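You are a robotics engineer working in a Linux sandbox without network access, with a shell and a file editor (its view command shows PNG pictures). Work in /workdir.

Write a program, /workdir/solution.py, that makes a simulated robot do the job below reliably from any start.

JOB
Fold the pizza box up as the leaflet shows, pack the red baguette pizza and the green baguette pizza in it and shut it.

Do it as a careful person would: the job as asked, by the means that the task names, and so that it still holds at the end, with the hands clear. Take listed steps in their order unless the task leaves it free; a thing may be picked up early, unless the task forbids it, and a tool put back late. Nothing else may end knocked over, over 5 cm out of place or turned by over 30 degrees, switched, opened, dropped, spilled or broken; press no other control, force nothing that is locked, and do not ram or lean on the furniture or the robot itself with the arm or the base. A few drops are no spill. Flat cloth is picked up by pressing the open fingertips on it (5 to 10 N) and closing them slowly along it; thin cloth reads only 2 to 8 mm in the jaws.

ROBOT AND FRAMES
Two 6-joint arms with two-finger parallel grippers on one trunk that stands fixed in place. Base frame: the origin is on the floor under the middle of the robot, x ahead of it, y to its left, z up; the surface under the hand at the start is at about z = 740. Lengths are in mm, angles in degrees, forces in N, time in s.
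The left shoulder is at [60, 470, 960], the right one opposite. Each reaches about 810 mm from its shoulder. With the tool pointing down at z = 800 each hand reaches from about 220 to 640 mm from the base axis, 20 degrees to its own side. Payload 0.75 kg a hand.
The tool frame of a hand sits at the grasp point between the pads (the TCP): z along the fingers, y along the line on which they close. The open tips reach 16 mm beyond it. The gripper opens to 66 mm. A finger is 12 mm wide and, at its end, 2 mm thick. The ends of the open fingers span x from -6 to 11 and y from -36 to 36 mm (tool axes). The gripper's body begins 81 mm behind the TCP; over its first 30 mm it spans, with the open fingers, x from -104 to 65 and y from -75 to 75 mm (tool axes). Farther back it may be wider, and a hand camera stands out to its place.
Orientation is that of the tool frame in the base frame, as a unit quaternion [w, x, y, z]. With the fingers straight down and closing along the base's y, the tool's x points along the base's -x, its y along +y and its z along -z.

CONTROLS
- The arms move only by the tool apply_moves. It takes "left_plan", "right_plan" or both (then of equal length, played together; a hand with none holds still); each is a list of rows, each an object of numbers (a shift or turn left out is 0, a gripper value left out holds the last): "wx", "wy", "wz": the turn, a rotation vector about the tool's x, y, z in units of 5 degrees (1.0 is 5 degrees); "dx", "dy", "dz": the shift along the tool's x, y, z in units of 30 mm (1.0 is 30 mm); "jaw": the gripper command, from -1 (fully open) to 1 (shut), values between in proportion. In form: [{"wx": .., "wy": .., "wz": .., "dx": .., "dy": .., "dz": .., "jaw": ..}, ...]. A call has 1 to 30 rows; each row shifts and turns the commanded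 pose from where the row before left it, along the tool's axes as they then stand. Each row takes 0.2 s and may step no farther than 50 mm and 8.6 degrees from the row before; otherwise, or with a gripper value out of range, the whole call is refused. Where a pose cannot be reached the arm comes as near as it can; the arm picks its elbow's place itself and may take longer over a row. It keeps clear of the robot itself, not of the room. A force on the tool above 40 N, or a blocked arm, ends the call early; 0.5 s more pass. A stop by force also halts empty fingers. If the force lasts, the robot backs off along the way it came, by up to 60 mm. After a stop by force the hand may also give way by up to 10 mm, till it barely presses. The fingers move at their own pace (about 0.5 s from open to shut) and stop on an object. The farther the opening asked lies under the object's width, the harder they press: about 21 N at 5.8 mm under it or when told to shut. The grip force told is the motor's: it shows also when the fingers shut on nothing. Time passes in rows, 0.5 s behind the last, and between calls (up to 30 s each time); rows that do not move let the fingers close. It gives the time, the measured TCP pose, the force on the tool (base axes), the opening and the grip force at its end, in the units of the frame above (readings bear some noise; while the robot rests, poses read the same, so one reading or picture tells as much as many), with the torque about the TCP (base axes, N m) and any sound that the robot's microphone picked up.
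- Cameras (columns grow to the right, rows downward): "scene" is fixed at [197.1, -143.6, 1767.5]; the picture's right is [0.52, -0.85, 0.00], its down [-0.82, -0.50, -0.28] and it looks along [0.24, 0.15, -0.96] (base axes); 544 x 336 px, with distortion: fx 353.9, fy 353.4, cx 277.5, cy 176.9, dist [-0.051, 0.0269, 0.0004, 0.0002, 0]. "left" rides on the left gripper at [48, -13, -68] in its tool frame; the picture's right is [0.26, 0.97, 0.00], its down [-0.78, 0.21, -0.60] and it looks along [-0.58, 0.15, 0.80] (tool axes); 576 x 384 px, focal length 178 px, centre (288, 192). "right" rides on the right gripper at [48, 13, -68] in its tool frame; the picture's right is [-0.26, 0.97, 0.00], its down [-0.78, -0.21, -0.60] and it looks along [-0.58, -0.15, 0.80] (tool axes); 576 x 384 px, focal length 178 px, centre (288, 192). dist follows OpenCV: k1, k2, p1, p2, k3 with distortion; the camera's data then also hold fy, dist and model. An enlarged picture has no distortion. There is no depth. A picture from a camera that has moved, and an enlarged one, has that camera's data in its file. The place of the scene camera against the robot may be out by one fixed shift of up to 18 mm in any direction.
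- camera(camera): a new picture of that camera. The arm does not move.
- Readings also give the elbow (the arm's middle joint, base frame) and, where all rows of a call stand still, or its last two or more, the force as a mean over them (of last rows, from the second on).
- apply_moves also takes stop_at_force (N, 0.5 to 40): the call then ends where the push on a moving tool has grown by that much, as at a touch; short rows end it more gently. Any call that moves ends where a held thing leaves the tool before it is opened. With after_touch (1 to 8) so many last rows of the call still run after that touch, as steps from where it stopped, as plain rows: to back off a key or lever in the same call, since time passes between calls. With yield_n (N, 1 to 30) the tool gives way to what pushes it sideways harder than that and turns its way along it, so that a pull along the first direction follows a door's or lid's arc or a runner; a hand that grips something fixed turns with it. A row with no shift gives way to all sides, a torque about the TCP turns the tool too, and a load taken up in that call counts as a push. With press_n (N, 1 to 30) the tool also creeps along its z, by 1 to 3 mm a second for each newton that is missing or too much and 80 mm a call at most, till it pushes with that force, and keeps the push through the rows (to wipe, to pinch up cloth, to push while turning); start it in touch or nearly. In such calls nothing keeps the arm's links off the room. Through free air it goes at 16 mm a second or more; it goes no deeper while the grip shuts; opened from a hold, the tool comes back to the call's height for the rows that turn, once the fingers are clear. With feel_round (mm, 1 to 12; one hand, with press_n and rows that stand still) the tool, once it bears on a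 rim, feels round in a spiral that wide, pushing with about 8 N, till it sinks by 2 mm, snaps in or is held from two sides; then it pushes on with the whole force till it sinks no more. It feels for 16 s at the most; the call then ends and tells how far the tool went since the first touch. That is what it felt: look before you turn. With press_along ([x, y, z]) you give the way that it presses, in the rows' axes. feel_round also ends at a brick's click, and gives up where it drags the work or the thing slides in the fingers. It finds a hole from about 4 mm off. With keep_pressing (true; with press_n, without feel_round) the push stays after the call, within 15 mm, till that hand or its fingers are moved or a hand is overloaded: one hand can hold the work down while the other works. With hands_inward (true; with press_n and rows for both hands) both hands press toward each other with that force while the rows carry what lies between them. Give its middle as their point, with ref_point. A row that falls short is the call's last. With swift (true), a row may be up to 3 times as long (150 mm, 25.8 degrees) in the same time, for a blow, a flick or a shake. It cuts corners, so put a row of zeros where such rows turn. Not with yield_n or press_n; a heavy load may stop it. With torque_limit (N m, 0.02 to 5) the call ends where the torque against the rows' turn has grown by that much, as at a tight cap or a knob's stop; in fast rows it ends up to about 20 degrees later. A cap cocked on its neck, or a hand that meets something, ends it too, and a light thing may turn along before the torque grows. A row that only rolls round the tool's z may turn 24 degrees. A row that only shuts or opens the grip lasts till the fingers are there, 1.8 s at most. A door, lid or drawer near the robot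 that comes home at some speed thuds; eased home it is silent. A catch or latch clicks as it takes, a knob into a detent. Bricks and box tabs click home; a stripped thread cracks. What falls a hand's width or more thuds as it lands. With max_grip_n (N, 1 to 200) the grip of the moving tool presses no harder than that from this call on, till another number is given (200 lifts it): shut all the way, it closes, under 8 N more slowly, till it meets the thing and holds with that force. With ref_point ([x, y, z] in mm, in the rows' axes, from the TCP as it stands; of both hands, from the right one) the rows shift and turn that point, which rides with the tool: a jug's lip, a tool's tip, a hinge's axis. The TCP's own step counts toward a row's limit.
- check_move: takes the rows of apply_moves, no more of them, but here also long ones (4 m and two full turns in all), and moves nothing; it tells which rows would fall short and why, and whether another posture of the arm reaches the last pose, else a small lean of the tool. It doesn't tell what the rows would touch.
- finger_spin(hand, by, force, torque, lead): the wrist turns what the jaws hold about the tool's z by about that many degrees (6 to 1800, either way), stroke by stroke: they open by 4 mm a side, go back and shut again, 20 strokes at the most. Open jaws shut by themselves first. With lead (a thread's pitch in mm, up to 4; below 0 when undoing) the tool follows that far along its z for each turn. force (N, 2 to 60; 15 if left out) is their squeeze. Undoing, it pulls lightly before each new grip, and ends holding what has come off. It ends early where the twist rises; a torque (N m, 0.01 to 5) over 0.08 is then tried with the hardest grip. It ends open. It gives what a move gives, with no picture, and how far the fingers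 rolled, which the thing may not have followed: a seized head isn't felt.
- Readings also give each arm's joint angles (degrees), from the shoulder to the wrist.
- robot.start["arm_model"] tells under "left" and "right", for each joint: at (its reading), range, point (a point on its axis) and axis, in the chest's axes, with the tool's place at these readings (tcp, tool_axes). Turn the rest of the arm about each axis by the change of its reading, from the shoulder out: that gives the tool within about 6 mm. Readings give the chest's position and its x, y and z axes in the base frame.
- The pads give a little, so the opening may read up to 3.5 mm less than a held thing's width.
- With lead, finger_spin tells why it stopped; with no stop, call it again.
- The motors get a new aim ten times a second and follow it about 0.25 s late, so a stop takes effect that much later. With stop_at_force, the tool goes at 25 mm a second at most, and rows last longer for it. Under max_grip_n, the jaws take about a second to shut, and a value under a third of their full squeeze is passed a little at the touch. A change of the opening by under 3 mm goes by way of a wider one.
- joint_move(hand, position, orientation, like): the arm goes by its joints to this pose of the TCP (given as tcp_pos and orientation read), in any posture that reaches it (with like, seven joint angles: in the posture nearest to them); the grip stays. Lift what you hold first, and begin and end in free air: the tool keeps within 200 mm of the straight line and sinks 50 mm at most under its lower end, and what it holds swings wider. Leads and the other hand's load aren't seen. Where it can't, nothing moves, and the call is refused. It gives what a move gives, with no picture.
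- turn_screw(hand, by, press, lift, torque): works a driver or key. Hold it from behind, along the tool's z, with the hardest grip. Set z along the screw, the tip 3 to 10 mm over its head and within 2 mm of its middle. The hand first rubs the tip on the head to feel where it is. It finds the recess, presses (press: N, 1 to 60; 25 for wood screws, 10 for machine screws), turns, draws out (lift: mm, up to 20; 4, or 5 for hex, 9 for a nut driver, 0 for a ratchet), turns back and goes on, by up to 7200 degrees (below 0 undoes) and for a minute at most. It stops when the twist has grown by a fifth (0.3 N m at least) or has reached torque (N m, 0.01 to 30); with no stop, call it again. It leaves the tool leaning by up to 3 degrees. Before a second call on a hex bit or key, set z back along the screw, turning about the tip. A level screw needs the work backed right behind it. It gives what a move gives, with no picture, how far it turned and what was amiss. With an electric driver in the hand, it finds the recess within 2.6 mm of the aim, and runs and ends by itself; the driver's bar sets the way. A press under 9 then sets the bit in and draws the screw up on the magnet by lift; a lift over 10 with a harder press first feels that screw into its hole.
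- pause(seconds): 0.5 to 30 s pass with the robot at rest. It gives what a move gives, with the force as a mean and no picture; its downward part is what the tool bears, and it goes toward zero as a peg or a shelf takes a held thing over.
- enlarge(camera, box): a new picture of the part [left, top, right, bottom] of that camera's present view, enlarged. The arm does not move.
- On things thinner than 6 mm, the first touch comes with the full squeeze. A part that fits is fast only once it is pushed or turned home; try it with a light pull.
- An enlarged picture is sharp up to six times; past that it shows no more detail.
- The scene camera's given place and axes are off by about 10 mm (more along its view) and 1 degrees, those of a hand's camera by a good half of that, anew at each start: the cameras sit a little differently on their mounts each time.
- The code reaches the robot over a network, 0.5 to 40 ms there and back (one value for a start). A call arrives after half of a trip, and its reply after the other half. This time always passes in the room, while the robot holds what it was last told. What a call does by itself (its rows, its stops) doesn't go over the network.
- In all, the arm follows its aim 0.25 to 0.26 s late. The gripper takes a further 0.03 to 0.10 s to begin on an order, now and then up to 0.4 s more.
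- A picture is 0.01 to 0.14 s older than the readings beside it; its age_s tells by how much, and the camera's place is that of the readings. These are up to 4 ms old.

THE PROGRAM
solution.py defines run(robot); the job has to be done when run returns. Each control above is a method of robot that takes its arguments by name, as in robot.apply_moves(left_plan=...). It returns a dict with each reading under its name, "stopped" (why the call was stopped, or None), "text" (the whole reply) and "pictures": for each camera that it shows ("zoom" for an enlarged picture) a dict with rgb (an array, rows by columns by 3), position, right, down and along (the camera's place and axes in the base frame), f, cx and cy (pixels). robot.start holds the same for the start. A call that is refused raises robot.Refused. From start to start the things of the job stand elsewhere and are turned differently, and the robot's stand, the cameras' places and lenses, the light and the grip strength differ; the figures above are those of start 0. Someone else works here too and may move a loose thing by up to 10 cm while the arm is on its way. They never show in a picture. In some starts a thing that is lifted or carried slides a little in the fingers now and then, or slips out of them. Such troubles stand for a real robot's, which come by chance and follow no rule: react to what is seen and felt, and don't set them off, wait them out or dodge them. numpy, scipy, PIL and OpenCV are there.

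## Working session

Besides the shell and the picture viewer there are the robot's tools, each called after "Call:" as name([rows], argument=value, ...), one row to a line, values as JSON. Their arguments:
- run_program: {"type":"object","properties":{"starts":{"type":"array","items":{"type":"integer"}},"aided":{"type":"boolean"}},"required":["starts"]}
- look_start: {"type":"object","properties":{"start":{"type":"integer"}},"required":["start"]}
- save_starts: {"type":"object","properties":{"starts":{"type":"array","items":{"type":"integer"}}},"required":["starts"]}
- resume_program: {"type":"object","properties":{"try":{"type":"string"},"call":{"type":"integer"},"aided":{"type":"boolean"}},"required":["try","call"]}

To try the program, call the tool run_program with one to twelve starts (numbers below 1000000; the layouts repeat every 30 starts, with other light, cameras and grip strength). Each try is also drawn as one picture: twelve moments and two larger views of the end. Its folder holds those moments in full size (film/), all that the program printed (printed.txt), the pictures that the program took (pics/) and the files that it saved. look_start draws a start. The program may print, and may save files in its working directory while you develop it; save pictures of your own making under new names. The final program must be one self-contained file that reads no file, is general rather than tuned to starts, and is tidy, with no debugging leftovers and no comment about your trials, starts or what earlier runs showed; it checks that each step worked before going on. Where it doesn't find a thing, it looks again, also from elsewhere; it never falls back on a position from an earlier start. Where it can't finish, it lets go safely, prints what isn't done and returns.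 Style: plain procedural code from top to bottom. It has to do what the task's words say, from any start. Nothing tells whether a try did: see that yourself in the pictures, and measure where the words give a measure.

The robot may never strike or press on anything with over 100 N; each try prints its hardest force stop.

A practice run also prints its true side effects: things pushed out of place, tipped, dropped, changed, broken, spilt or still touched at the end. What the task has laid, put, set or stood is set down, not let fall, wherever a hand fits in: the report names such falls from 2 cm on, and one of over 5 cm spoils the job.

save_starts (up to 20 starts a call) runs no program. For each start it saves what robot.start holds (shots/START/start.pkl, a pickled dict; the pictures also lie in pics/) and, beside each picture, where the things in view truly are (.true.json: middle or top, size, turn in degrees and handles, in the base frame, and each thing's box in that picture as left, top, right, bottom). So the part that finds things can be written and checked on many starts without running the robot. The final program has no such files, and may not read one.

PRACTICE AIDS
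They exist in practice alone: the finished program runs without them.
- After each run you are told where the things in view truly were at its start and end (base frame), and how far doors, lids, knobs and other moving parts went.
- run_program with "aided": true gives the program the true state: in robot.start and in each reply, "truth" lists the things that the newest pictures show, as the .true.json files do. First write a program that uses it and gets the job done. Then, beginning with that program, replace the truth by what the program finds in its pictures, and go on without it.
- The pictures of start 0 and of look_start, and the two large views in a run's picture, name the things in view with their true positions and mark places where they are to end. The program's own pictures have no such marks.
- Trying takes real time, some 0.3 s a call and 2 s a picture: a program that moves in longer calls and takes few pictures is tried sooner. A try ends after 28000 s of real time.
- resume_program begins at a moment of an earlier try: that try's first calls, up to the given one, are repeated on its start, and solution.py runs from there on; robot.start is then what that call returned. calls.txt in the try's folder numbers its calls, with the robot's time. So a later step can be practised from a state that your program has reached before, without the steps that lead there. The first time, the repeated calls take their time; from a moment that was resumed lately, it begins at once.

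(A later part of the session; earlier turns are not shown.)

```bash
cd /workdir; sed -n 1,330p w/steps.py
```

```text
# ---------------------------------------------------------------- working with force

def settle_on(h, pose, way_in):
    """Comes to a pose in free air from a short way off, and corrects what the soft arm lacks."""
    move(h, moved(pose, way_in))
    trim(h)
    move(h, pose, rows=2)
    trim(h)


def bear(h, *steps, **options):
    """Goes through steps of (pose, opening, push, rows), then learns how far the push was out."""
    a, way = ARM[h], None
    for pose, opening, push, rows in steps:
        way = line(h, pose, opening, push + a['extra'], rows, way)
    go(**{h: way}, **options)
    a['extra'] = np.clip(a['extra'] + 0.7 * (push + force(h)), -12, 12)


def follow(each=1, most=22, **steps):
    """Takes hands through steps of (pose, opening, push), making up for the arms' lag after every few."""
    for i in range(0, max(map(len, steps.values())), each):
        ways = dict.fromkeys(steps)
        for h in steps:
            for pose, opening, push in steps[h][i:i + each]:
                ways[h] = line(h, pose, opening, push, 2, ways[h])
        go(**ways)
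        for h in steps:
            a = ARM[h]
            a['bias'] = np.clip(a['bias'] + 0.6 * (a['q'] - a['offset'] - motor_joints(h)), -3, 3)
            watch(h)
            if np.linalg.norm(force(h) + a['push']) > most:
                raise Trouble(f'the {h} hand is caught')


def watch(h, tag=''):
    pass


def dwell(seconds):
    S['reply'] = S['robot'].pause(seconds=seconds)
    hear()


def relax(h):
    """Takes all push off the hand."""
    ARM[h]['extra'] = np.zeros(3)
    shift(h, UP * 2, push=np.zeros(3), rows=2)


def withdraw():
    """Lets go, and draws the hands that are low down back along their fingers."""
    for h in HANDS:
        if wanted(h)[0][2] < TABLE + 260 and np.abs(ARM[h]['q'] - ARM[h]['park']).max() > 1:
            try:
                relax(h)
                move(h, wanted(h), opening=min(66, S['reply'][h + '_opening'] + 16), rows=2, max_grip_n=200)
                shift(h, UP * 10 - wanted(h)[1][:, 2] * 45)
                shift(h, UP * 30)
            except Trouble as trouble:
                print(trouble)


def attempt(step, *details):
    """Does a step, gets clear if it fails, and looks at what came of it."""
    try:
        step(*details)
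    except Trouble as trouble:
        print(trouble)
        withdraw()
    look()


def holding_options(h):
    for u, v in product((-50, 0, 50), (-60, -20, 20, 60)):
        for lean, heading in [(0, 0)] + list(product((20, 35, 48), range(30, 181, 30))):
            for roll in (0, 90, 180, 270):
                R = rot_z(-SIGN[h] * heading) @ rot_y(lean) @ axes(-UP, rot_z(roll)[:, 1])
                pose = placed((box_point(u, v, CARD), np.eye(3)), np.zeros(3), R)
                yield h, lean / 25 + np.hypot(u, v) / 100, [(moved(pose, -R[:, 2] * 45), 0), (pose, 0)], None


def hold_for(options, moving, touched=(), also=np.zeros((0, 4))):
    """Picks one of a hand's options and pins the box's base to the table with the other hand, out of its way."""
    holders, best = {}, None
    for merit, option, swept, q in ranked(options, moving, touched)[:24]:
        if best and best[0] >= merit:
            break
        h = other(option[0])
        if h not in holders:
            holders[h] = ranked(holding_options(h))
        for entry in holders[h]:
            if best and best[0] >= min(merit, entry[0]):
                break
            apart = gap(entry[2][-len(balls_now(h)):], np.r_[swept, also])
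            total = min(merit, entry[0], apart / 3)
            if apart > 8 and (best is None or total > best[0]):
                best = total, option, q, entry
    if best is None:
        raise Trouble(f'the hands cannot both get at the {moving[0]}')
    _, option, q, (_, (h, _, plan, _), _, hover) = best
    S['chosen'] = best[0]
    pose = plan[1][0]
    ARM[h]['tip'] = vec(1.5, 0, 16)
    travel(h, hover, 0)
    settle_on(h, moved(pose, UP * 4), -pose[1][:, 2] * 8)
    bear(h, (pose, None, -UP * 2, 2), (pose, None, -UP * 12, 2))
    bear(h, (pose, None, -UP * 22, 2))
    bear(h, (pose, None, -UP * 22, 1))
    watch(h, 'holds')
    return option, q


def stop_holding(h):
    relax(h)
    shift(h, UP * 6 - wanted(h)[1][:, 2] * 45)


# ---------------------------------------------------------------- creasing with one hand
# One finger pins the card behind the crease. The other grips the panel's cut edge, and the hand rolls back.

LENGTH = {'side': 53.2, 'wing': 45.6, 'flap': 45.5, 'wall': 51.5}
BEHIND = 6          # how far behind the crease the card is pinned
LEVEL = -2.4        # the roll at which one fingertip is on the card and the other on the table


def straddle(frame, lean, flip, roll, opening, up=0):
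    return placed(frame, vec(-BEHIND - 2.2, 0, CARD / 2 + up), jaws_along_x(roll, lean, flip), -flip * (opening / 2 + 2.2))


def pinch(frame, lean, flip, roll, out):
    return placed(frame, rot_y(-roll) @ vec(0, 0, out), jaws_along_x(roll, lean, flip))


def spring_back(angle):
    """Where a crease comes to rest after being held at an angle for some seconds."""
    return max(0.0, 0.6 * (angle - 6))


def length_of(name):
    return LENGTH[name.split()[-1]]


def spots_on(name, spots, leans=(0, -15, 15, -28, 28)):
    """Both hands, and frames along a crease, each with the leans and flips that a hand may take there."""
    for h, along, lean, flip in product(HANDS, spots, leans, (1, -1)):
        yield h, abs(lean) / 6 + abs(along) / 40, (ride(crease_frame(name), (vec(0, along, 0), np.eye(3))), lean, flip)


def lifting_options(name):
    for (h, cost, spot), roll in product(spots_on(name, (0, -20, 20, -40, 40)), (48, 41, 34) if S['fold'][name] >= 4 else (21,)):
        last = straddle(*spot, roll, length_of(name) + 2)
        plan = [(straddle(*spot, LEVEL, 64, 60), 64), (straddle(*spot, LEVEL, 64), 64), (last, length_of(name)),
                (moved(last, UP * 40), 64)]
        yield h, cost - roll / 4, plan, (spot, roll)


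def level_out(h, spot, push):
    """Rolls the hand till the outer fingertip bears on the table too. Gives that roll."""
    out = spot[0][1][:, 0]
    for roll in LEVEL + 0.3 - 0.55 * np.arange(5):
        bear(h, (straddle(*spot, roll, S['reply'][h + '_opening']), None, push, 2))
        lever = (torque(h) @ np.cross(out, UP) - 16 * force(h) @ out) / max(force(h)[2], 5)
        watch(h, f'level {roll:.1f} {lever:.0f}')
        if lever > -15:
            break
    return roll


def lift(name):
    """Grips a panel's edge, rolls it up and holds it there, so that it springs back only part of the way."""
    _, (h, _, _, (spot, roll)), _, hover = choose(lifting_options(name), family(name))
    rest = S['fold'][name]
    width = length_of(name) * cos(rest) + BEHIND
    pose = lambda roll, opening=None: straddle(*spot, roll, opening or S['reply'][h + '_opening'])
    squeeze, start = 19 if rest < 15 else 13, LEVEL + (0.3 if rest < 4 else 1.2)
    inward = -spot[0][1][:, 0]
    push = -UP * (0.6 * squeeze + 11 - 4 * inward @ unit(spot[0][0] - shoulder(h))) + inward * 0.3 * squeeze
    ARM[h]['tip'] = vec(1.5, -spot[2] * 27, 16)
    travel(h, hover, min(65.5, width + 6))
    settle_on(h, moved(pose(start), UP * 3), UP * 5)
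    bear(h, (pose(start), None, -UP * 2, 2), (pose(start), None, -UP * 13, 2))
    watch(h, f'landed {spot[1:]} {roll}')
    if rest < 4:
        start = level_out(h, spot, push) - 0.3
    bear(h, (pose(start), None, push, 1), (pose(start, width - 2), 0, push, 8), max_grip_n=squeeze)
    watch(h, 'grip')
    for angle in np.linspace(0, roll, int(roll / 13) + 2)[1:]:
        bear(h, (pose(angle), None, push, 4))
        watch(h, angle)
        if S['reply'][h + '_opening'] < width - 20:
            break
    else:
        dwell(5)
        S['fold'][name] = spring_back(rest + roll + 3)
    relax(h)
    shift(h, UP * 14, opening=65.5, rows=2, max_grip_n=200)
    shift(h, UP * 40)


# ---------------------------------------------------------------- holding a standing panel

def fork(spot, name, angle, depth):
    """The pose and the opening that have one finger at a leaning panel's edge and the other on its inner face."""
    opening = depth * abs(cos(angle)) / sin(angle) + 3
    point = vec(length_of(name) * cos(angle) - depth * cos(angle) / sin(angle) / 2, 0, length_of(name) * sin(angle) - depth)
    return placed(spot[0], point, jaws_along_x(0, *spot[1:])), opening


def depth_of(name):
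    return min(25, length_of(name) * sin(S['fold'][name]) - 3)


def grab_plan(spot, name):
    pose = fork(spot, name, S['fold'][name], depth_of(name))[0]
    return [(moved(pose, UP * 50), 66), (pose, 66), (pinch(*spot, 0, length_of(name) - 25), 0)]


def grab(h, spot, name, hover):
    """Closes the fingers on a panel, which stands it upright. Gives the fingertips' height on it."""
    rest, depth = S['fold'][name], depth_of(name)
    pose, opening = fork(spot, name, rest, depth)
    ARM[h]['tip'] = vec(1.5, 0, 16)
    travel(h, hover, min(66, opening + 28))
    settle_on(h, pose, UP * (depth + 8))
    way = None
    for opening in np.arange(opening - 4, 4, -6):
        angle = np.degrees(np.arctan2(depth, opening - 3))
        way = line(h, fork(spot, name, angle, depth + (angle - rest) / 25)[0], opening, None, 2, way)
    out = length_of(name) - depth - 2
    go(**{h: line(h, pinch(*spot, 0, out), 0, -UP * 3, 4, way)})
    watch(h, 'shut')
    for _ in range(2):
        if S['reply'][h + '_opening'] > 3.6:    # a grip that has stalled only goes on after it has been eased
            move(h, wanted(h), opening=S['reply'][h + '_opening'] + 1)
            move(h, wanted(h), opening=0, rows=4)
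            watch(h, 'shut')
    if not 1 < S['reply'][h + '_opening'] < 7:
        raise Trouble(f'the fingers did not shut on the {name}')
    return out


def let_go(h, name, outward):
    aside = outward * max(0, length_of(name) * cos(S['fold'][name]) - 26)
    shift(h, aside, opening=66, push=np.zeros(3), rows=4)
    shift(h, UP * 55)


def bending_options(name, angle):
    for h, cost, spot in spots_on(name, (0, -20, 20, -40, 40)):
        yield h, cost, grab_plan(spot, name) + [(pinch(*spot, min(angle - 90, 48), 25), 0)], spot


def bend(name, angle):
    """Holds a panel folded over to the angle, so that it springs back only part of the way."""
    _, (h, _, _, spot), _, hover = choose(bending_options(name, angle), family(name))
    out = grab(h, spot, name, hover)
    top = min(angle - 90, np.degrees(np.arctan2(out + 85, 76)))
    for part in (0.5, 0.9, 1):
        move(h, pinch(*spot, top * (part - 0.2), out), pinch(*spot, top * part, out), push=-UP * 5)
        trim(h) if part < 1 else dwell(9)
        watch(h, f'roll {top * part:.0f}')
    move(h, pinch(*spot, top / 2, out), pinch(*spot, 0, out))
    S['fold'][name] = max(S['fold'][name], spring_back(90 + top))
    let_go(h, name, spot[0][1][:, 0])


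def drag_options(goal):
    for name in ('near side', 'far side'):
        for h, cost, spot in spots_on(name, (0, -40, 40)) if S['fold'][name] > 50 else ():
            plan = grab_plan(spot, name)
            there = ride(goal, ride(inverse(S['box']), plan[-1][0]))
            yield h, cost, plan + [(there, 0), (moved(there, UP * 55), 66)], (spot, name)


def drag(goal):
    """Takes the box by a standing side and slides it to a new place."""
    _, (h, _, _, (spot, name)), _, hover = choose(drag_options(goal), list(PANELS))
    there = ride(goal, ride(inverse(S['box']), pinch(*spot, 0, grab(h, spot, name, hover))))
    size = max(np.linalg.norm(there[0] - wanted(h)[0]) / 10, np.linalg.norm(turn_of(wanted(h)[1].T @ there[1])) / 2)
    move(h, moved(wanted(h), UP * 3), moved(there, UP * 3), rows=2 + int(size / 2))
    trim(h)
    move(h, there, rows=2)
    S['box'] = goal
    let_go(h, name, np.zeros(3))


# ---------------------------------------------------------------- ears

EAR_PATH = [(42, -26), (42, -14), (42, -2), (40, 13), (32, 28), (18, 40), (1, 44), (-15, 42), (-26, 36), (-34, 28), (-38, 22)]


def ear_steps(name, lean, slant, flip):
    """The outer fingertip sweeps the ear round, low down, so that the side hardly gives way."""
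    side = PANELS[name][0]
    out, inward = box_dir(*PANELS[name][2], 0), -box_dir(*PANELS[side][2], 0)
    tool = axes(-(UP * cos(slant) + inward * sin(slant)) * cos(lean) - out * sin(lean),
                (inward * cos(slant) - UP * sin(slant)) * flip)
    corner = box_point(PANELS[side][1][0], PANELS[name][1][1], 17), np.eye(3)
    steps = []
    for (x, n), (x0, n0) in zip(EAR_PATH, EAR_PATH[:1] + EAR_PATH):
        push = 3 * unit(out * (x - x0) + inward * (n - n0)) if n > -10 else np.zeros(3)
        steps.append((placed(corner, out * x + inward * n, tool, -flip * 31), 62, push))
    return steps


def ear_options(name):
    for h, lean, slant, flip in product(HANDS, (10, 22, 32, 42), (-14, -7, 0, 7), (1, -1)):
        steps = ear_steps(name, lean, slant, flip)
        plan = [(moved(steps[0][0], UP * 55), 62)] + [step[:2] for step in steps[::2]]
        yield h, abs(lean - 25) / 10 + abs(slant + 11) / 4, plan + [(moved(steps[-1][0], UP * 65), 62)], steps


def fold_ear(name):
    (h, _, plan, steps), hover = hold_for(ear_options(name), [name], [PANELS[name][0]])
    ARM[h]['tip'] = vec(1.5, 0, 16)
    travel(h, hover, 62)
    settle_on(h, steps[0][0], UP * 45)
    follow(2, **{h: steps[1:]})
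    dwell(6)
    watch(h, 'held')
    move(h, steps[-4][0], moved(steps[-5][0], UP * 65), push=np.zeros(3), rows=3)
    S['fold'][name] = 85
    stop_holding(other(h))


# ---------------------------------------------------------------- the front wall
```

```bash
cd /workdir; sed -n 331,620p w/steps.py; cat w/dev.py; cat w/e26.py
```

```text
FRONT_PATH = [  # the three folds, the place pushed, the hand's slant, its push, and the outer finger's place
    (42, 0, 4, 36, 32, 0, 140), (56, 2, 6, 32, 32, 1, 140), (70, 3, 8, 26, 32, 2, 140), (83, 4, 8, 21, 32, 3, 140),
    (91, 16, 10, 19, 32, 8, 140), (91, 34, 10, 19, 32, 10, 140), (91, 54, 10, 19, 32, 10, 140), (91, 74, 11, 21, 30, 10, 20),
    (91, 92, 14, 25, 25, 9, 6), (91, 97, 28, 31, 18, 8, 3), (91, 97, 44, 36, 10, 8, 2), (91, 97, 58, 38, 3, 8, 2)]


def raising_steps(frame, lean, flip):
    """The outer finger slides under the lifted edge, swings the front wall up and lets it sink back."""
    pose = lambda x, z: placed(frame, vec(x, 0, z), jaws_along_x(-38, lean, flip), flip * 35)
    steps = [(pose(x, -1.5), 66, -frame[1][:, 0] * push - UP * 2) for x, push in ((122, 0), (108, 0), (98, 2))]
    for a in range(8, 100, 11):
        steps.append((pose(90 * cos(a), 90 * sin(a)), 66, frame[1] @ vec(-sin(a), 0, cos(a)) * min(4.5, a / 6)))
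    return steps + [(pose(r * cos(a), r * sin(a)), 66, np.zeros(3)) for a, r in ((75, 90), (58, 90), (42, 90), (28, 150))]


def wall_steps(frame, lean, flip):
    """The inner finger pushes the panels up, over and down. The outer one stays in front of the wall."""
    pose = lambda point, slant, opening: placed(frame, point, jaws_along_x(-slant, lean, flip), -flip * opening / 2)
    steps = []
    for wall, top, inner, out, slant, push, ahead in FRONT_PATH:
        R = rot_y(-wall - top - inner)
        point = rot_y(-wall) @ vec(53.5, 0, 0) + rot_y(-wall - top) @ vec(6.6, 0, 0) + R @ vec(out, 0, -2)
        opening = 66 if ahead > 66 else min(66, (ahead - point[0]) / cos(slant))
        steps.append((pose(point, slant, opening), opening, frame[1] @ R[:, 2] * push))
    return steps


def round_wall(frame, lean, flip, opening):
    """The pose with the fingertips just over the base and the outer finger against the front wall."""
    return placed(frame, vec(CARD / 2, 0, 4.5), jaws_along_x(-2, lean, flip), flip * opening / 2)


def wall_options():
    for h, along, lean, flip in product(HANDS, (0, -18, 18), (0, -15, 15, -30, 30), (1, -1)):
        frame = ride(crease_frame('front wall'), (vec(0, along, 0), np.eye(3)))
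        first, second = raising_steps(frame, lean, flip), wall_steps(frame, lean, flip)
        plan = [(moved(first[0][0], box_dir(0, -25, 60)), 66)] + [step[:2] for step in first[::3] + second[::2]]
        yield h, abs(lean) / 10 + abs(along) / 15, plan, (first, second, (frame, lean, flip))


def fold_front():
    (h, _, _, (first, second, spot)), hover = hold_for(wall_options(), FRONT, ['near front ear', 'far front ear'])
    ARM[h]['tip'] = vec(1.5, 0, 16)
    travel(h, hover, 66)
    settle_on(h, moved(first[0][0], UP * 3), box_dir(0, -6, 6))
    follow(2, **{h: first[:-4]})
    dwell(4)
    follow(4, **{h: first[-4:]})
    move(h, moved(second[0][0], box_dir(0, -20, 25)))
    settle_on(h, second[0][0], box_dir(0, -10, 0))
    follow(**{h: second[1:]})
    follow(**{h: [(round_wall(*spot, 34), 34, np.zeros(3))] * 2})
    for _ in range(8):
        move(h, round_wall(*spot, max(10, S['reply'][h + '_opening'] - 10)), opening=0, rows=4)
        watch(h, 'shut')
        dwell(3)
        watch(h, 'squeezed')
        if S['reply'][h + '_opening'] < 9.5:
            break
        move(h, round_wall(*spot, S['reply'][h + '_opening']), opening=S['reply'][h + '_opening'] + 1)
    dwell(6)
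    watch(h, 'held')
    move(h, wanted(h), opening=30, rows=3)
    shift(h, UP * 70, rows=5)
    S['fold'].update(dict.fromkeys(FRONT + ('near side', 'far side'), 90))
    stop_holding(other(h))


def easing_options():
    for h, lean, flip in product(HANDS, (0, -15, 15, -30, 30), (1, -1)):
        pose = moved(round_wall(crease_frame('front wall'), lean, flip, 9.4), UP * 12)
        yield h, abs(lean) / 10, [(moved(pose, UP * 55), 30), (pose, 30)], pose


def ease_tabs():
    """Squeezes the double wall, then eases the grip while pushing down, so that the tabs find their slots."""
    _, (h, _, _, pose), _, hover = choose(easing_options(), FRONT)
    ARM[h]['tip'] = vec(1.5, 0, 16)
    travel(h, hover, 30)
    settle_on(h, pose, UP * 20)
    for opening in (14, 10, 7, 4, 1):
        move(h, pose, opening=opening, rows=4)
    for push in (10, 14):
        bear(h, (pose, None, -UP * push, 3))
    for opening in (5, 7, 9):
        move(h, pose, opening=opening, push=-UP * 5, rows=6)
        watch(h, opening)
    move(h, pose, opening=30, push=np.zeros(3), rows=3)
    shift(h, UP * 55)


def pressing_options(point, slant=0):
    for h, (lean, heading), flip in product(HANDS, [(0, 0)] + list(product((15, 30), range(0, 360, 45))), (1, -1)):
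        R = rot_x(slant) @ rot_z(heading) @ rot_y(lean) @ rot_z(-heading) @ jaws_along_x(0, 0, flip)
        pose = placed(S['box'], point, R)
        yield h, lean / 5, [(moved(pose, UP * 30), 0), (pose, 0)], pose


def seat_tabs():
    """Presses the wall top down, which drives the tabs home in their slots."""
    _, (h, _, _, pose), _, hover = choose(pressing_options(vec(0, -91.5, 57)), FRONT)
    ARM[h]['tip'] = vec(1.5, 0, 16)
    travel(h, hover, 0)
    settle_on(h, moved(pose, UP * 5), UP * 6)
    for push in (4, 12, 20, 26, 30, 30):
        bear(h, (pose, None, -UP * push, 2))
        watch(h, push)
    dwell(10)
    watch(h, 'held')
    relax(h)
    shift(h, UP * 40)


# ---------------------------------------------------------------- the lid

LID_PATH = [(0, 0, 90), (8, 6, 78), (20, 12, 66), (35, 15, 58), (50, 16, 52)]
UPRIGHT_PATH = [  # the two folds, how far out on the lid the fingers push, their slant and their push
    (28, 6, 168, 48, 0), (42, 9, 168, 44, 1), (56, 12, 168, 40, 2), (70, 14, 168, 35, 2), (82, 16, 168, 35, 2),
    (91, 20, 160, 35, 2)]
RETURN_PATH = [(91, 20, 160, 35, 2), (68, 12, 168, 35, 0), (42, 4, 172, 40, 0), (24, 0, 200, 40, 0)]


def lid_at(wall, lid, flap=None):
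    return dict(zip(BACK, (wall, lid, S['fold']['flap'] if flap is None else flap)))


def lid_poses(spot, out):
    """Where a hand that pinches the flap has to be while it swings the back wall and the lid up."""
    hold = ride(inverse(panel_pose('flap', {'flap': 90})), pinch(*spot, 0, out))
    return [ride(panel_pose('flap', lid_at(*folds)), hold) for folds in LID_PATH]


def lifting_lid_options():
    for h, cost, spot in spots_on('flap', (0, -25, 25)):
        yield h, cost, grab_plan(spot, 'flap') + [(pose, 0) for pose in lid_poses(spot, 19)[1:]], spot


def lid_pushing_options(then):
    """From behind, the shut fingers push the lid upright, and then along a further path."""
    wall, lid = S['fold']['back wall'], S['fold']['lid']
    path = [(wall - 12, lid, 168, 48, 0)] + [row for row in UPRIGHT_PATH if row[0] > min(wall, 80)] + then
    for h, along, lean, flip in product(HANDS, (0, -25, 25), (0, -15, 15, -30, 30), (1, -1)):
        frame, steps = ride(crease_frame('back wall'), (vec(0, along, 0), np.eye(3))), []
        for wall, lid, out, slant, push in path:
            R = rot_y(-wall - lid)
            point = rot_y(-wall) @ vec(53.2, 0, 0) + R @ vec(out, 0, -1.4)
            steps.append((placed(frame, point, jaws_along_x(-slant, lean, flip), -flip), 0, frame[1] @ R[:, 2] * push))
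        plan = [(moved(steps[0][0], frame[1] @ vec(40, 0, 15)), 0)] + [step[:2] for step in steps[::2]]
        yield h, abs(lean) / 10 + abs(along) / 15, plan, steps


def raise_lid():
    """Lifts the lid off the table by its flap, then pushes it upright from behind."""
    moving = family('back wall')
    (h, _, _, spot), hover = hold_for(lifting_lid_options(), moving, also=panel_balls(moving, lid_at(91, 20)))
    poses = lid_poses(spot, grab(h, spot, 'flap', hover))
    watch(other(h), 'holder')
    follow(2, **{h: [(pose, None, np.zeros(3)) for pose in poses[1:] + poses[-1:]]})
    dwell(5)
    watch(h, 'held')
    move(h, poses[-2], poses[-3])
    move(h, poses[-3], opening=60, rows=3)
    shift(h, -poses[-3][1][:, 2] * 50)
    watch(h, 'off')
    S['fold'].update(lid_at(20, 0))
    _, (_, _, _, steps), _, hover = choose((o for o in lid_pushing_options(RETURN_PATH) if o[0] == h), moving)
    travel(h, hover, 0)
    move(h, steps[0][0])
    follow(2, **{h: steps[1:-3]})
    dwell(8)
    watch(h, 'held')
    follow(3, **{h: steps[-3:]})
    S['fold'].update(lid_at(38, 8))
    stop_holding(other(h))


SHUT_PATH = [(91, 25, 130, 35, 3), (91, 35, 112, 35, 3), (91, 45, 100, 35, 4), (90, 55, 93, 35, 4), (90, 65, 88, 35, 4),
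             (90, 65, 88, 35, 4), (90, 66, 88, 35, 4), (90, 67, 88, 35, 5), (90, 71, 87, 35, 6), (90, 75, 86, 35, 7),
             (90, 79, 85, 35, 8), (90, 82, 85, 35, 8), (90, 85, 85, 35, 8), (90, 90, 85, 35, 9)]
TUCK_PATH = [  # the fingertips' place before and over the front wall, their slant and their push
    (34, 86, 28, 0), (10, 85, 28, 0), (-5, 80, 30, 2), (-18, 75, 34, 3), (-17, 68, 38, 3), (-16, 63, 40, 3),
    (-15, 61, 42, 3), (-14, 61, 42, 3), (20, 70, 42, 0), (30, 80, 42, 0)]


def tucking_options(h):
    """The back of the shut fingers bends the flap in till it hangs inside the front wall."""
    for along, lean, flip in product((0, -25, 25), (0, -15, 15, -30, 30), (1, -1)):
        frame = ride(crease_frame('front wall'), (vec(0, along, 0), np.eye(3)))
        steps = [(placed(frame, vec(x, 0, z), jaws_along_x(-slant, lean, flip), -flip * 2.2), 0, -frame[1][:, 0] * push)
                 for x, z, slant, push in TUCK_PATH]
        yield h, abs(lean) / 10 + abs(along) / 15, [(moved(steps[0][0], box_dir(0, -20, 0)), 0)] + [s[:2] for s in steps], steps


def clamping_options(h):
    for along, lean, flip in product((0, -25, 25), (0, -15, 15, -30, 30), (1, -1)):
        frame = ride(crease_frame('front wall'), (vec(0, along, 0), np.eye(3)))
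        pose = placed(frame, vec(-3.3, 0, 20), jaws_along_x(0, lean, flip))
        yield h, abs(lean) / 10 + abs(along) / 15, [(moved(pose, UP * 55), 28), (pose, 28)], pose


def clamp_front(h):
    _, (_, _, _, pose), _, hover = choose(clamping_options(h), FRONT)
    ARM[h]['tip'] = vec(1.5, 0, 16)
    travel(h, hover, 28)
    settle_on(h, pose, UP * 45)
    move(h, pose, opening=12, rows=2)
    move(h, pose, opening=0, rows=4, push=-UP * 3)
    watch(h, 'clamps')


def shut_lid():
    """One hand lowers the lid. The other holds the box at first, and then tucks the flap in."""
    moving = family('back wall')
    _, (h, _, _, steps), _, hover = choose(lid_pushing_options(SHUT_PATH), moving)
    g = other(h)
    _, (_, _, _, tuck), _, ready = choose(tucking_options(g), moving)
    clamp_front(g)
    ARM[h]['tip'] = vec(1.5, 0, 16)
    travel(h, hover, 0)
    move(h, steps[0][0])
    follow(2, **{h: steps[1:-13]})
    move(g, wanted(g), opening=24, push=np.zeros(3), rows=2)
    shift(g, UP * 45)
    shift(g, box_dir(0, -60, 0), opening=0)
    go(**{g: swing(g, ready)})
    settle_on(g, tuck[0][0], box_dir(0, -8, 0))
    follow(**{h: steps[-13:-9]})
    follow(**{h: steps[-9:] + steps[-1:], g: tuck[1:]})
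    S['fold'].update(lid_at(90, 90, 90))
    dwell(15)
    watch(h, 'held')
    relax(h)
    shift(h, -wanted(h)[1][:, 2] * 50)
    watch(h, 'off')


# ---------------------------------------------------------------- the pizzas
# A pizza's frame lies in the middle of its underside, with x across it and y along it.

PLACES = [(vec(s * 31, 2, CARD), rot_z(0)) for s in (1, -1)] + [(vec(0, 2 + s * 31, CARD), rot_z(90)) for s in (1, -1)]


def carrying_options(pizza, place):
    for h, lean, roll, flip, about in product(HANDS, (0, -12, 12, -24, 24, -36, 36), (0, -8, 8), (1, -1), (0, 180)):
        take, put = (placed(frame, vec(0, 7 * np.tan(np.radians(lean)), 3 + abs(roll) / 2), jaws_along_x(roll, lean, flip))
                     for frame in (pizza, ride(S['box'], (place[0], place[1] @ rot_z(about)))))
        plan = [(moved(take, UP * 85), 58), (take, 58), (moved(take, UP * 85), 43), (moved(put, UP * 95), 43), (put, 54)]
        yield h, abs(lean) / 10 + abs(roll), plan, None


def holding_pizza(h):
    if not 34 < S['reply'][h + '_opening'] < 48:
        raise Trouble('the pizza is not in the fingers')


def pack(name, place):
    _, (h, _, plan, _), _, hover = choose(carrying_options(S['pizzas'][name], place), ['base'], ['pizzas'])
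    take, lifted, over, put = (pose for pose, _ in plan[1:])
    ARM[h]['tip'] = vec(1.5, 0, 16)
    travel(h, hover, 58)
    settle_on(h, moved(take, UP * 22), UP * 10)
    move(h, take, rows=3)
    watch(h, 'down')
    move(h, take, opening=0, rows=8, max_grip_n=12)
    watch(h, 'grip')
    holding_pizza(h)
    move(h, moved(take, UP * 10), lifted, rows=3, carrying=True)
    watch(h, 'up')
    move(h, over, rows=8, carrying=True)
    trim(h)
    holding_pizza(h)
    move(h, moved(put, UP * 12), rows=5, carrying=True)
    trim(h)
    watch(h, 'low')
    for push in (2, 6):
        bear(h, (put, None, -UP * push, 3))
        watch(h, 'set')
    move(h, put, opening=54, push=np.zeros(3), rows=3, max_grip_n=200)
    shift(h, UP * 80, rows=4)
    ARM[h]['extra'] = np.zeros(3)


# ================================================================ DEV ONLY
import pickle, os, base64, zlib, traceback
np.set_printoptions(precision=1,suppress=True,linewidth=200)
TRUE={'near side':'left side','far side':'right side','near front ear':'left front ear','far front ear':'right front ear','near back ear':'left back ear','far back ear':'right back ear','front wall':'front wall','wall top':'wall top','inner wall':'inner wall','back wall':'back wall','lid':'lid','near wing':'left lid wing','far wing':'right lid wing','flap':'lid flap'}
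SHORT=dict(zip(TRUE,'ns fs nfe ffe nbe fbe F T I B lid nw fw flap'.split()))
D={'calls':0,'watch':0}
class Counted:
    def __init__(s,r): s.r=r; s.start=dict(r.start); s.Refused=r.Refused
    def __getattr__(s,n):
        f=getattr(s.r,n)
        def g(**k):
            r=f(**k); D['calls']+=1; D['time']=r.get('time_s',D.get('time')); return r
        return g
def seen(reply):
    if 'truth' in reply:
        t=reply['truth']; t=t['things'] if isinstance(t,dict) else t
        D.setdefault('T',{}).update({x['name']:x for x in t}); D['fresh']={x['name'] for x in t}
_hear=hear
def hear():
    _hear(); r=S['reply']; seen(r)
    D.setdefault('log',[]).append(({h:(ARM[h]['q'],ARM[h]['push'],ARM[h]['tip'],ARM[h]['sent']) for h in HANDS},{k:v for k,v in r.items() if k not in ('pictures','truth')},S.get('box')))
    for l in r['text'].split('\n'):
        if not l.startswith(('left_','right_','time_s','chest')) and l.strip() and any(w in l for w in ('short','sound','click','hear','thud')): print('   TEXT',r['time_s'],l[:160])
    if r['stopped']: print('   STOP',r['time_s'],r['stopped'][:90])
def fb(h): return (force(h)@S['box'][1]).round(0).astype(int).tolist()
def tb(h): return in_box(tip_now(h))
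def zoom(at=None,size=240):
    sc=D.get('sc') or S['robot'].camera(camera='scene')['pictures']['scene']; D['sc']={k:v for k,v in sc.items() if k!='rgb'}
    eye=(vec(*sc['position']),np.array([sc['right'],sc['down'],sc['along']]).T); at=box_point(0,60,20) if at is None else at
    c,d=project(sc,eye,at[None]); c=c[0]; w=size*sc['f']/d[0]*1.6
    r=S['robot'].enlarge(camera='scene',box=[int(x) for x in (max(0,c[0]-w),max(0,c[1]-w*.62),min(544,c[0]+w),min(336,c[1]+w*.62))]); seen(r); return r
def truth_text(changed=False):
    if 'T' not in D: return ''
    T=D['T']; b=T.get('pizza box',{}); o=[]; last=D.setdefault('shown',{})
    for n,t in TRUE.items():
        k='pizza box '+t
        if k in T and (abs(T[k]['now']-last.get(n,0))>1.5 if changed else abs(T[k]['now'])>1.5): o.append(f"{SHORT[n]}={T[k]['now']:.0f}{'' if k in D['fresh'] else '?'}"); last[n]=T[k]['now']
    return ('' if changed else f"{[int(x) for x in b.get('centre',[])]} {b.get('yaw')} ")+(f"t{b.get('tilt')} " if b.get('tilt') else '')+' '.join(o)
def ints(x): return ','.join(str(int(round(v))) for v in x)
def watch(h,tag=''):
    if not D['watch']: return
    if D['watch']>1: zoom(tip_now(h),170)
    seen(S['reply'])
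    e=in_box(wanted(h)[0])-in_box(true_pose(h)[0])
    print(' ',h[0],tag if isinstance(tag,str) else round(tag),ints(tb(h)),'e',ints(e),'f',ints(fb(h)),'o',ints((S['reply'][h+'_opening'],S['reply'][h+'_finger_force'])),truth_text(True))
def true_box():
    T=D['T']; b=T['pizza box']; a=[];w=[]
    for n in ('front wall','back wall','near side','far side'):
        k='pizza box '+TRUE[n]
        if k in D['fresh'] and k in T:
            x=T[k]['axis']; d=PANELS[n][2]; a.append(np.degrees(np.arctan2(x[1],x[0])-np.arctan2(-d[0],d[1])))
            p=np.array(T[k]['pivot'][:2])-b['centre'][:2]; a.append(np.degrees(np.arctan2(p[1],p[0])-np.arctan2(d[1],d[0])))
    y=b['yaw']+np.mean([0]+[(x-b['yaw']+180)%360-180 for x in a])
    return vec(b['centre'][0],b['centre'][1],y)
import time
def report(tag=''):
    o=' '.join(f'{SHORT[n]}={a:.0f}' for n,a in S['fold'].items() if abs(a)>2)
    e=''
    if 'T' in D and 'pizza box' in D['T']:
        d=box_numbers()-true_box(); D.setdefault('delta',d*(1,1,0)); d=d-D['delta']
        bad=[f"{SHORT[n]}:{D['T']['pizza box '+t]['now']:.0f}" for n,t in TRUE.items() if 'pizza box '+t in D['fresh'] and abs(D['T']['pizza box '+t]['now']-S['fold'][n])>4]
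        if np.abs(d).max()>1.8: bad.append(f'pose err {d}')
        if bad: e=' !TRUE '+' '.join(bad)
    print(f"  see c{D['calls']} {ints(box_numbers())} q{S.get('share',0):.2f} {o}{e}",flush=True)
_look=look
def look(*a):
    if 'T' in D: seen(S['reply'])
    fresh=set(D.get('fresh',()))
    try: _look(*a)
    finally:
        D['fresh']=D.get('fresh',set())|fresh; report()
def checkpoint(i):
    S['reply']=S['robot'].pause(seconds=0.5)
    st=({k:v for k,v in S.items() if k not in ('robot','reply')},ARM,{k:v for k,v in D.items() if k!='log'},i,S['robot'].start if D['calls']<1e9 else 0)
    st[4]['pictures']={k:dict(v) for k,v in st[4]['pictures'].items()}
    st=st[:4]+({'pictures':{k:dict(v,rgb=v['rgb'].shape) for k,v in st[4]['pictures'].items()}},)
    open(f"ck_{D['calls']}.txt",'w').write(base64.b64encode(zlib.compress(pickle.dumps(st))).decode()); print(f"[ck {i} call {D['calls']}]",end=' ')
def restore(robot):
    s,a,d,i,st=pickle.loads(zlib.decompress(base64.b64decode(CK))); S.update(s,robot=robot,reply=robot.start); ARM.update(a); D.update(d)
    for v in st['pictures'].values(): v['rgb']=np.zeros(v['rgb'],np.uint8)
    robot.start=st; return i
def run(robot):
    robot=Counted(robot); i=0; t0=time.time()
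    try:
        if robot.start['time_s']>0: i=restore(robot)
        else: begin(robot); seen(robot.start)
        for k,(name,step,w) in list(enumerate(STEPS))[i:]:
            if k>i: checkpoint(k)
            D['watch']=w; print('STEP',name,'%.0fs'%(time.time()-t0),'cpu %.0f'%time.process_time()); step()
        checkpoint(len(STEPS))
    except Exception as e:
        print('EXC',repr(e),[(f.name,f.lineno) for f in traceback.extract_tb(e.__traceback__)][1:])
        try: zoom(); print(truth_text())
        except Exception: pass
    finally: pickle.dump(D.get('log'),open('log.pkl','wb')); print('END %.0fs'%(time.time()-t0),'cpu %.0f'%time.process_time(),'sim',D.get('time'))
def first():
    calibrate()
    for h in HANDS: print(h,ARM[h]['offset'],ARM[h]['root'],ARM[h]['mount'][0],ints(wanted(h)[0]))
    look()
    r=survey(picture('scene')); pickle.dump(r,open('survey.pkl','wb')); print('edge',S['edge'])
    for n in ('red','green'):
        find_pizza(n); t=D['T'][n+' baguette pizza']; x=numbers_of(S['pizzas'][n])
        print(n,'%.2f'%S['match'],x[:2]-t['centre'][:2]-D['delta'][:2],(x[2]-t['yaw']+90)%180-90)
STEPS=[('calibrate',first,0)]
```

```bash
cd /workdir; cat w/v1.py; echo ------; cat /tmp/v4.py; echo ------; cat w/feas.py; echo -----; cat w/data22.py; ls shots | head -40 | tr '\n' ' '; ls runs | tail -5; cat runs/083_start7/printed.txt; cat runs/083_start22/printed.txt
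```

```text
import pickle,time,sys,json,glob
exec(open('/workdir/w/core.py').read()+open('/workdir/w/model.py').read()+open('/workdir/w/sight.py').read())
np.set_printoptions(precision=1,suppress=True,linewidth=200)
for h in HANDS: ARM[h]=dict(root=shoulder(h),q=np.zeros(6),offset=np.zeros(6))
def draw(pic,box,fold,k=2):
    panel,flat,uv,ac=borders(pic,box,fold); sup=support(pic,box,fold)[1]
    im=cv2.resize(pic['rgb'][...,::-1],None,fx=k,fy=k,interpolation=cv2.INTER_CUBIC)
    for p,s in zip(uv,sup): cv2.circle(im,tuple(int(((v+.5)*k-.5)*16) for v in p),20,(0,int(255*s),int(255*(1-s))),-1,cv2.LINE_AA,4)
    return im
SH=dict(zip(['near side','far side','near front ear','far front ear','near back ear','far back ear','front wall','wall top','inner wall','back wall','lid','near wing','far wing','flap'],'ns fs nfe ffe nbe fbe F T I B lid nw fw flap'.split()))
def shot(s):
    st=pickle.load(open(f'/workdir/shots/{s}/start.pkl','rb')); S.clear(); S.update(reply=st,fold=dict.fromkeys(PANELS,0.),pizzas={})
    for h in HANDS: ARM[h]['q']=read_joints(h); ARM[h].pop('mount',0)
    t=json.load(open(f'/workdir/shots/{s}/pics/000_scene.true.json')); t=t['things'] if isinstance(t,dict) else t
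    return develop('scene',st['pictures']['scene']),{x['name']:x for x in t}
def load(f):
    c=json.load(open(f[:-3]+'json')); c['rgb']=cv2.imread(f)[...,::-1].copy(); return c
------
exec(open('/workdir/w/v1.py').read())
ims=[]
for s in range(30):
    t0=time.time(); pic,T=shot(s); S['box']=box_pose((420,100,0)); S['box']=spot_box(pic,220,60); r=box_numbers()
    eye,m=match_blank(pic,S['box']); b=T['pizza box']; S['box']=box_pose((*b['centre'][:2],b['yaw'])); pic['eye']=ride(S['box'],eye)
    o=f"{s} {len(m[0])} {borne_out(pic,S['box'],S['fold']):.2f}"
    for cam in ('scene','right'):
      p2=pic if cam=='scene' else develop(cam,S['reply']['pictures'][cam])
      for n in ('red','green'):
        m,p=spot_pizza(p2,n,vec(430,0,752),480,3,range(0,180,9)); t=T[n+' baguette pizza']
        grid=level_grid(vec(*t['centre']),10,7); vis=np.isfinite(sample(p2,p2['hue'],grid)).mean()
        o+=f" | {n[0]} v{vis:.1f} {m:.2f} {np.linalg.norm(numbers_of(p)[:2]-t['centre'][:2]):3.0f} {(numbers_of(p)[2]-t['yaw']+90)%180-90:3.0f}"
    print(o,'%.1f'%(time.time()-t0))
------
# which plans exist at a box pose: feas.py x y yaw ...
import sys,time; exec(open('/workdir/w/core.py').read()+open('/workdir/w/model.py').read()+open('/workdir/w/steps.py').read())
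np.set_printoptions(precision=1,suppress=True,linewidth=200)
S.update(fold=dict.fromkeys(PANELS,0.),reply={'left_opening':66,'right_opening':66},pizzas={},things=np.array([(625+.58*z,y,740+z,30) for y in range(-30,420,40) for z in range(0,270,35)]))
for h in HANDS: ARM[h]=dict(root=shoulder(h),q=np.zeros(6))
for h in HANDS: ARM[h]['q']=park_joints(h)
class Done(Exception): pass
def travel(h,q,o): raise Done(h)
def one(opts,*m):
    r=ranked(opts,*m); return f"{r[0][1][0][0]}{r[0][0]:.0f}" if r else '--'
def two(opts,*m):
    try: hold_for(opts,*m)
    except Done as e: return f"{other(str(e))[0]}{S['chosen']:.0f}"
    except Trouble: return '--'+one(opts,*m)
def cr(n):
    a=one(lifting_options(n),family(n)); S['fold'][n]=38
    return a+'/'+one(bending_options(n,90 if n=='inner wall' else 145),family(n))
def feas(x):
    S['box']=box_pose(x); F=S['fold']=dict.fromkeys(PANELS,0.); o=[]
    for n in ('far side','near side'): o.append(n[0]+'s:'+cr(n)); F[n]=84
    for n in ('far back ear','near back ear','far front ear','near front ear'): o.append(n[0]+n.split()[1][0]+':'+two(list(ear_options(n)),[n],[PANELS[n][0]])); F[n]=88
    o.append('edge:'+cr('inner wall')); F['inner wall']=43
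    o.append('wall:'+two(list(wall_options()),FRONT,['near front ear','far front ear']))
    F.update({'front wall':90,'wall top':90,'inner wall':90,'near side':88,'far side':88})
    for n in ('far wing','near wing','flap'): o.append(n[:3]+':'+cr(n)); F[n]=60
    print(x,*o,flush=True)
if __name__=='__main__':
    a=list(map(float,sys.argv[1:]))
    for i in range(0,len(a),3): t=time.time(); feas(a[i:i+3])
    print(time.time()-t)
-----
import glob,re,json,pickle,cv2,numpy as np
SH=dict(zip('ns fs nfe ffe nbe fbe F T I B lid nw fw flap'.split(),['near side','far side','near front ear','far front ear','near back ear','far back ear','front wall','wall top','inner wall','back wall','lid','near wing','far wing','flap']))
out=[]
for r in sorted(glob.glob('runs/0[5-8]*_start22')):
    looks=[l for l in open(r+'/printed.txt') if 'LOOK' in l]; pics=sorted(glob.glob(r+'/pics/*zoom.png'))
    if len(pics)-len(looks) not in (0,1): continue
    for l,p in zip(looks,pics):
        m=re.search(r'\[(\d+), (-?\d+), \d+\] (-?[\d.]+)',l); fold=dict.fromkeys(SH.values(),0.)
        for k,v in re.findall(r'(\w+)=(-?\d+)',l): fold[SH[k]]=float(v)
        c=json.load(open(p[:-3]+'json')); c['rgb']=cv2.imread(p)[...,::-1].copy()
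        out.append(dict(name=p,pic=c,box=np.array([float(x) for x in m.groups()]),fold=fold,line=l.strip()))
pickle.dump(out,open('w/data22.pkl','wb')); print(len(out))
for o in out[::6]: print(o['name'],o['line'][:150])
0 1 10 11 12 13 14 15 16 17 18 19 2 20 21 22 23 24 25 26 27 28 29 3 4 5 6 7 8 9 080_start22
081_start22
082_start22
083_start22
083_start7
STEP calibrate 1s cpu 1
calibration [80, 181, 218, 123, 162, 270, 152, 203, 236, 266, 230, 267, 122, 232, 98, 173, 160, 127] [0.3 0.2 0.2 0.3 0.3 0.2 0.1 0.2 0.3 0.4 0.2 0.2 0.2 0.2 0.2 0.3 0.2 0.3] [446.7 212.9   0.7] [451.3 202.    0. ]
left [-0.3  0.1 -0.3  0.1  1.3  0.4] [ 59.8 470.5 958.8] [ 46.1  -5.3 -63.9] 267,470,1080
right [-0.4 -0.4  0.4  0.8  1.  -1.1] [  60.2 -470.4  960.2] [ 52.9   9.7 -61.9] 265,-401,1000
  see c49 451,202,0 q0.99 
edge 216.0
red 0.34 [-10.2   5.9] 0.0
EXC Trouble('the green pizza is not to be seen') [('first', 1744), ('find_pizza', 922)]
[454, 203, 741] 0.0 
END 170s cpu 16 sim 178.6
STEP calibrate 1s cpu 1
calibration [88, 248, 178, 153, 172, 133, 223, 105, 204, 101, 158, 260, 233, 156, 151, 105, 130, 85] [0.2 0.1 0.2 0.2 0.1 0.2 0.2 0.2 0.2 0.3 0.2 0.2 0.2 0.2 0.3 0.2 0.1 0.2] [370.9  73.9   1.3] [379.9  92.5   1. ]
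left [-0.8  0.1  0.   0.5 -0.9  0.3] [ 59.8 470.4 960.4] [ 41.7 -12.7 -63.9] 273,540,1000
right [-1.2 -0.4  0.3  1.8  2.1  1.2] [  60.2 -470.5  958.5] [ 47.    8.6 -67.6] 261,-402,999
  see c49 380,93,1 q0.98 
edge 261.0
red 0.47 [-2.  -2.5] -1.0
EXC Trouble('the green pizza is not to be seen') [('first', 1744), ('find_pizza', 922)]
[382, 96, 741] 2.0 
END 165s cpu 16 sim 171.4
```

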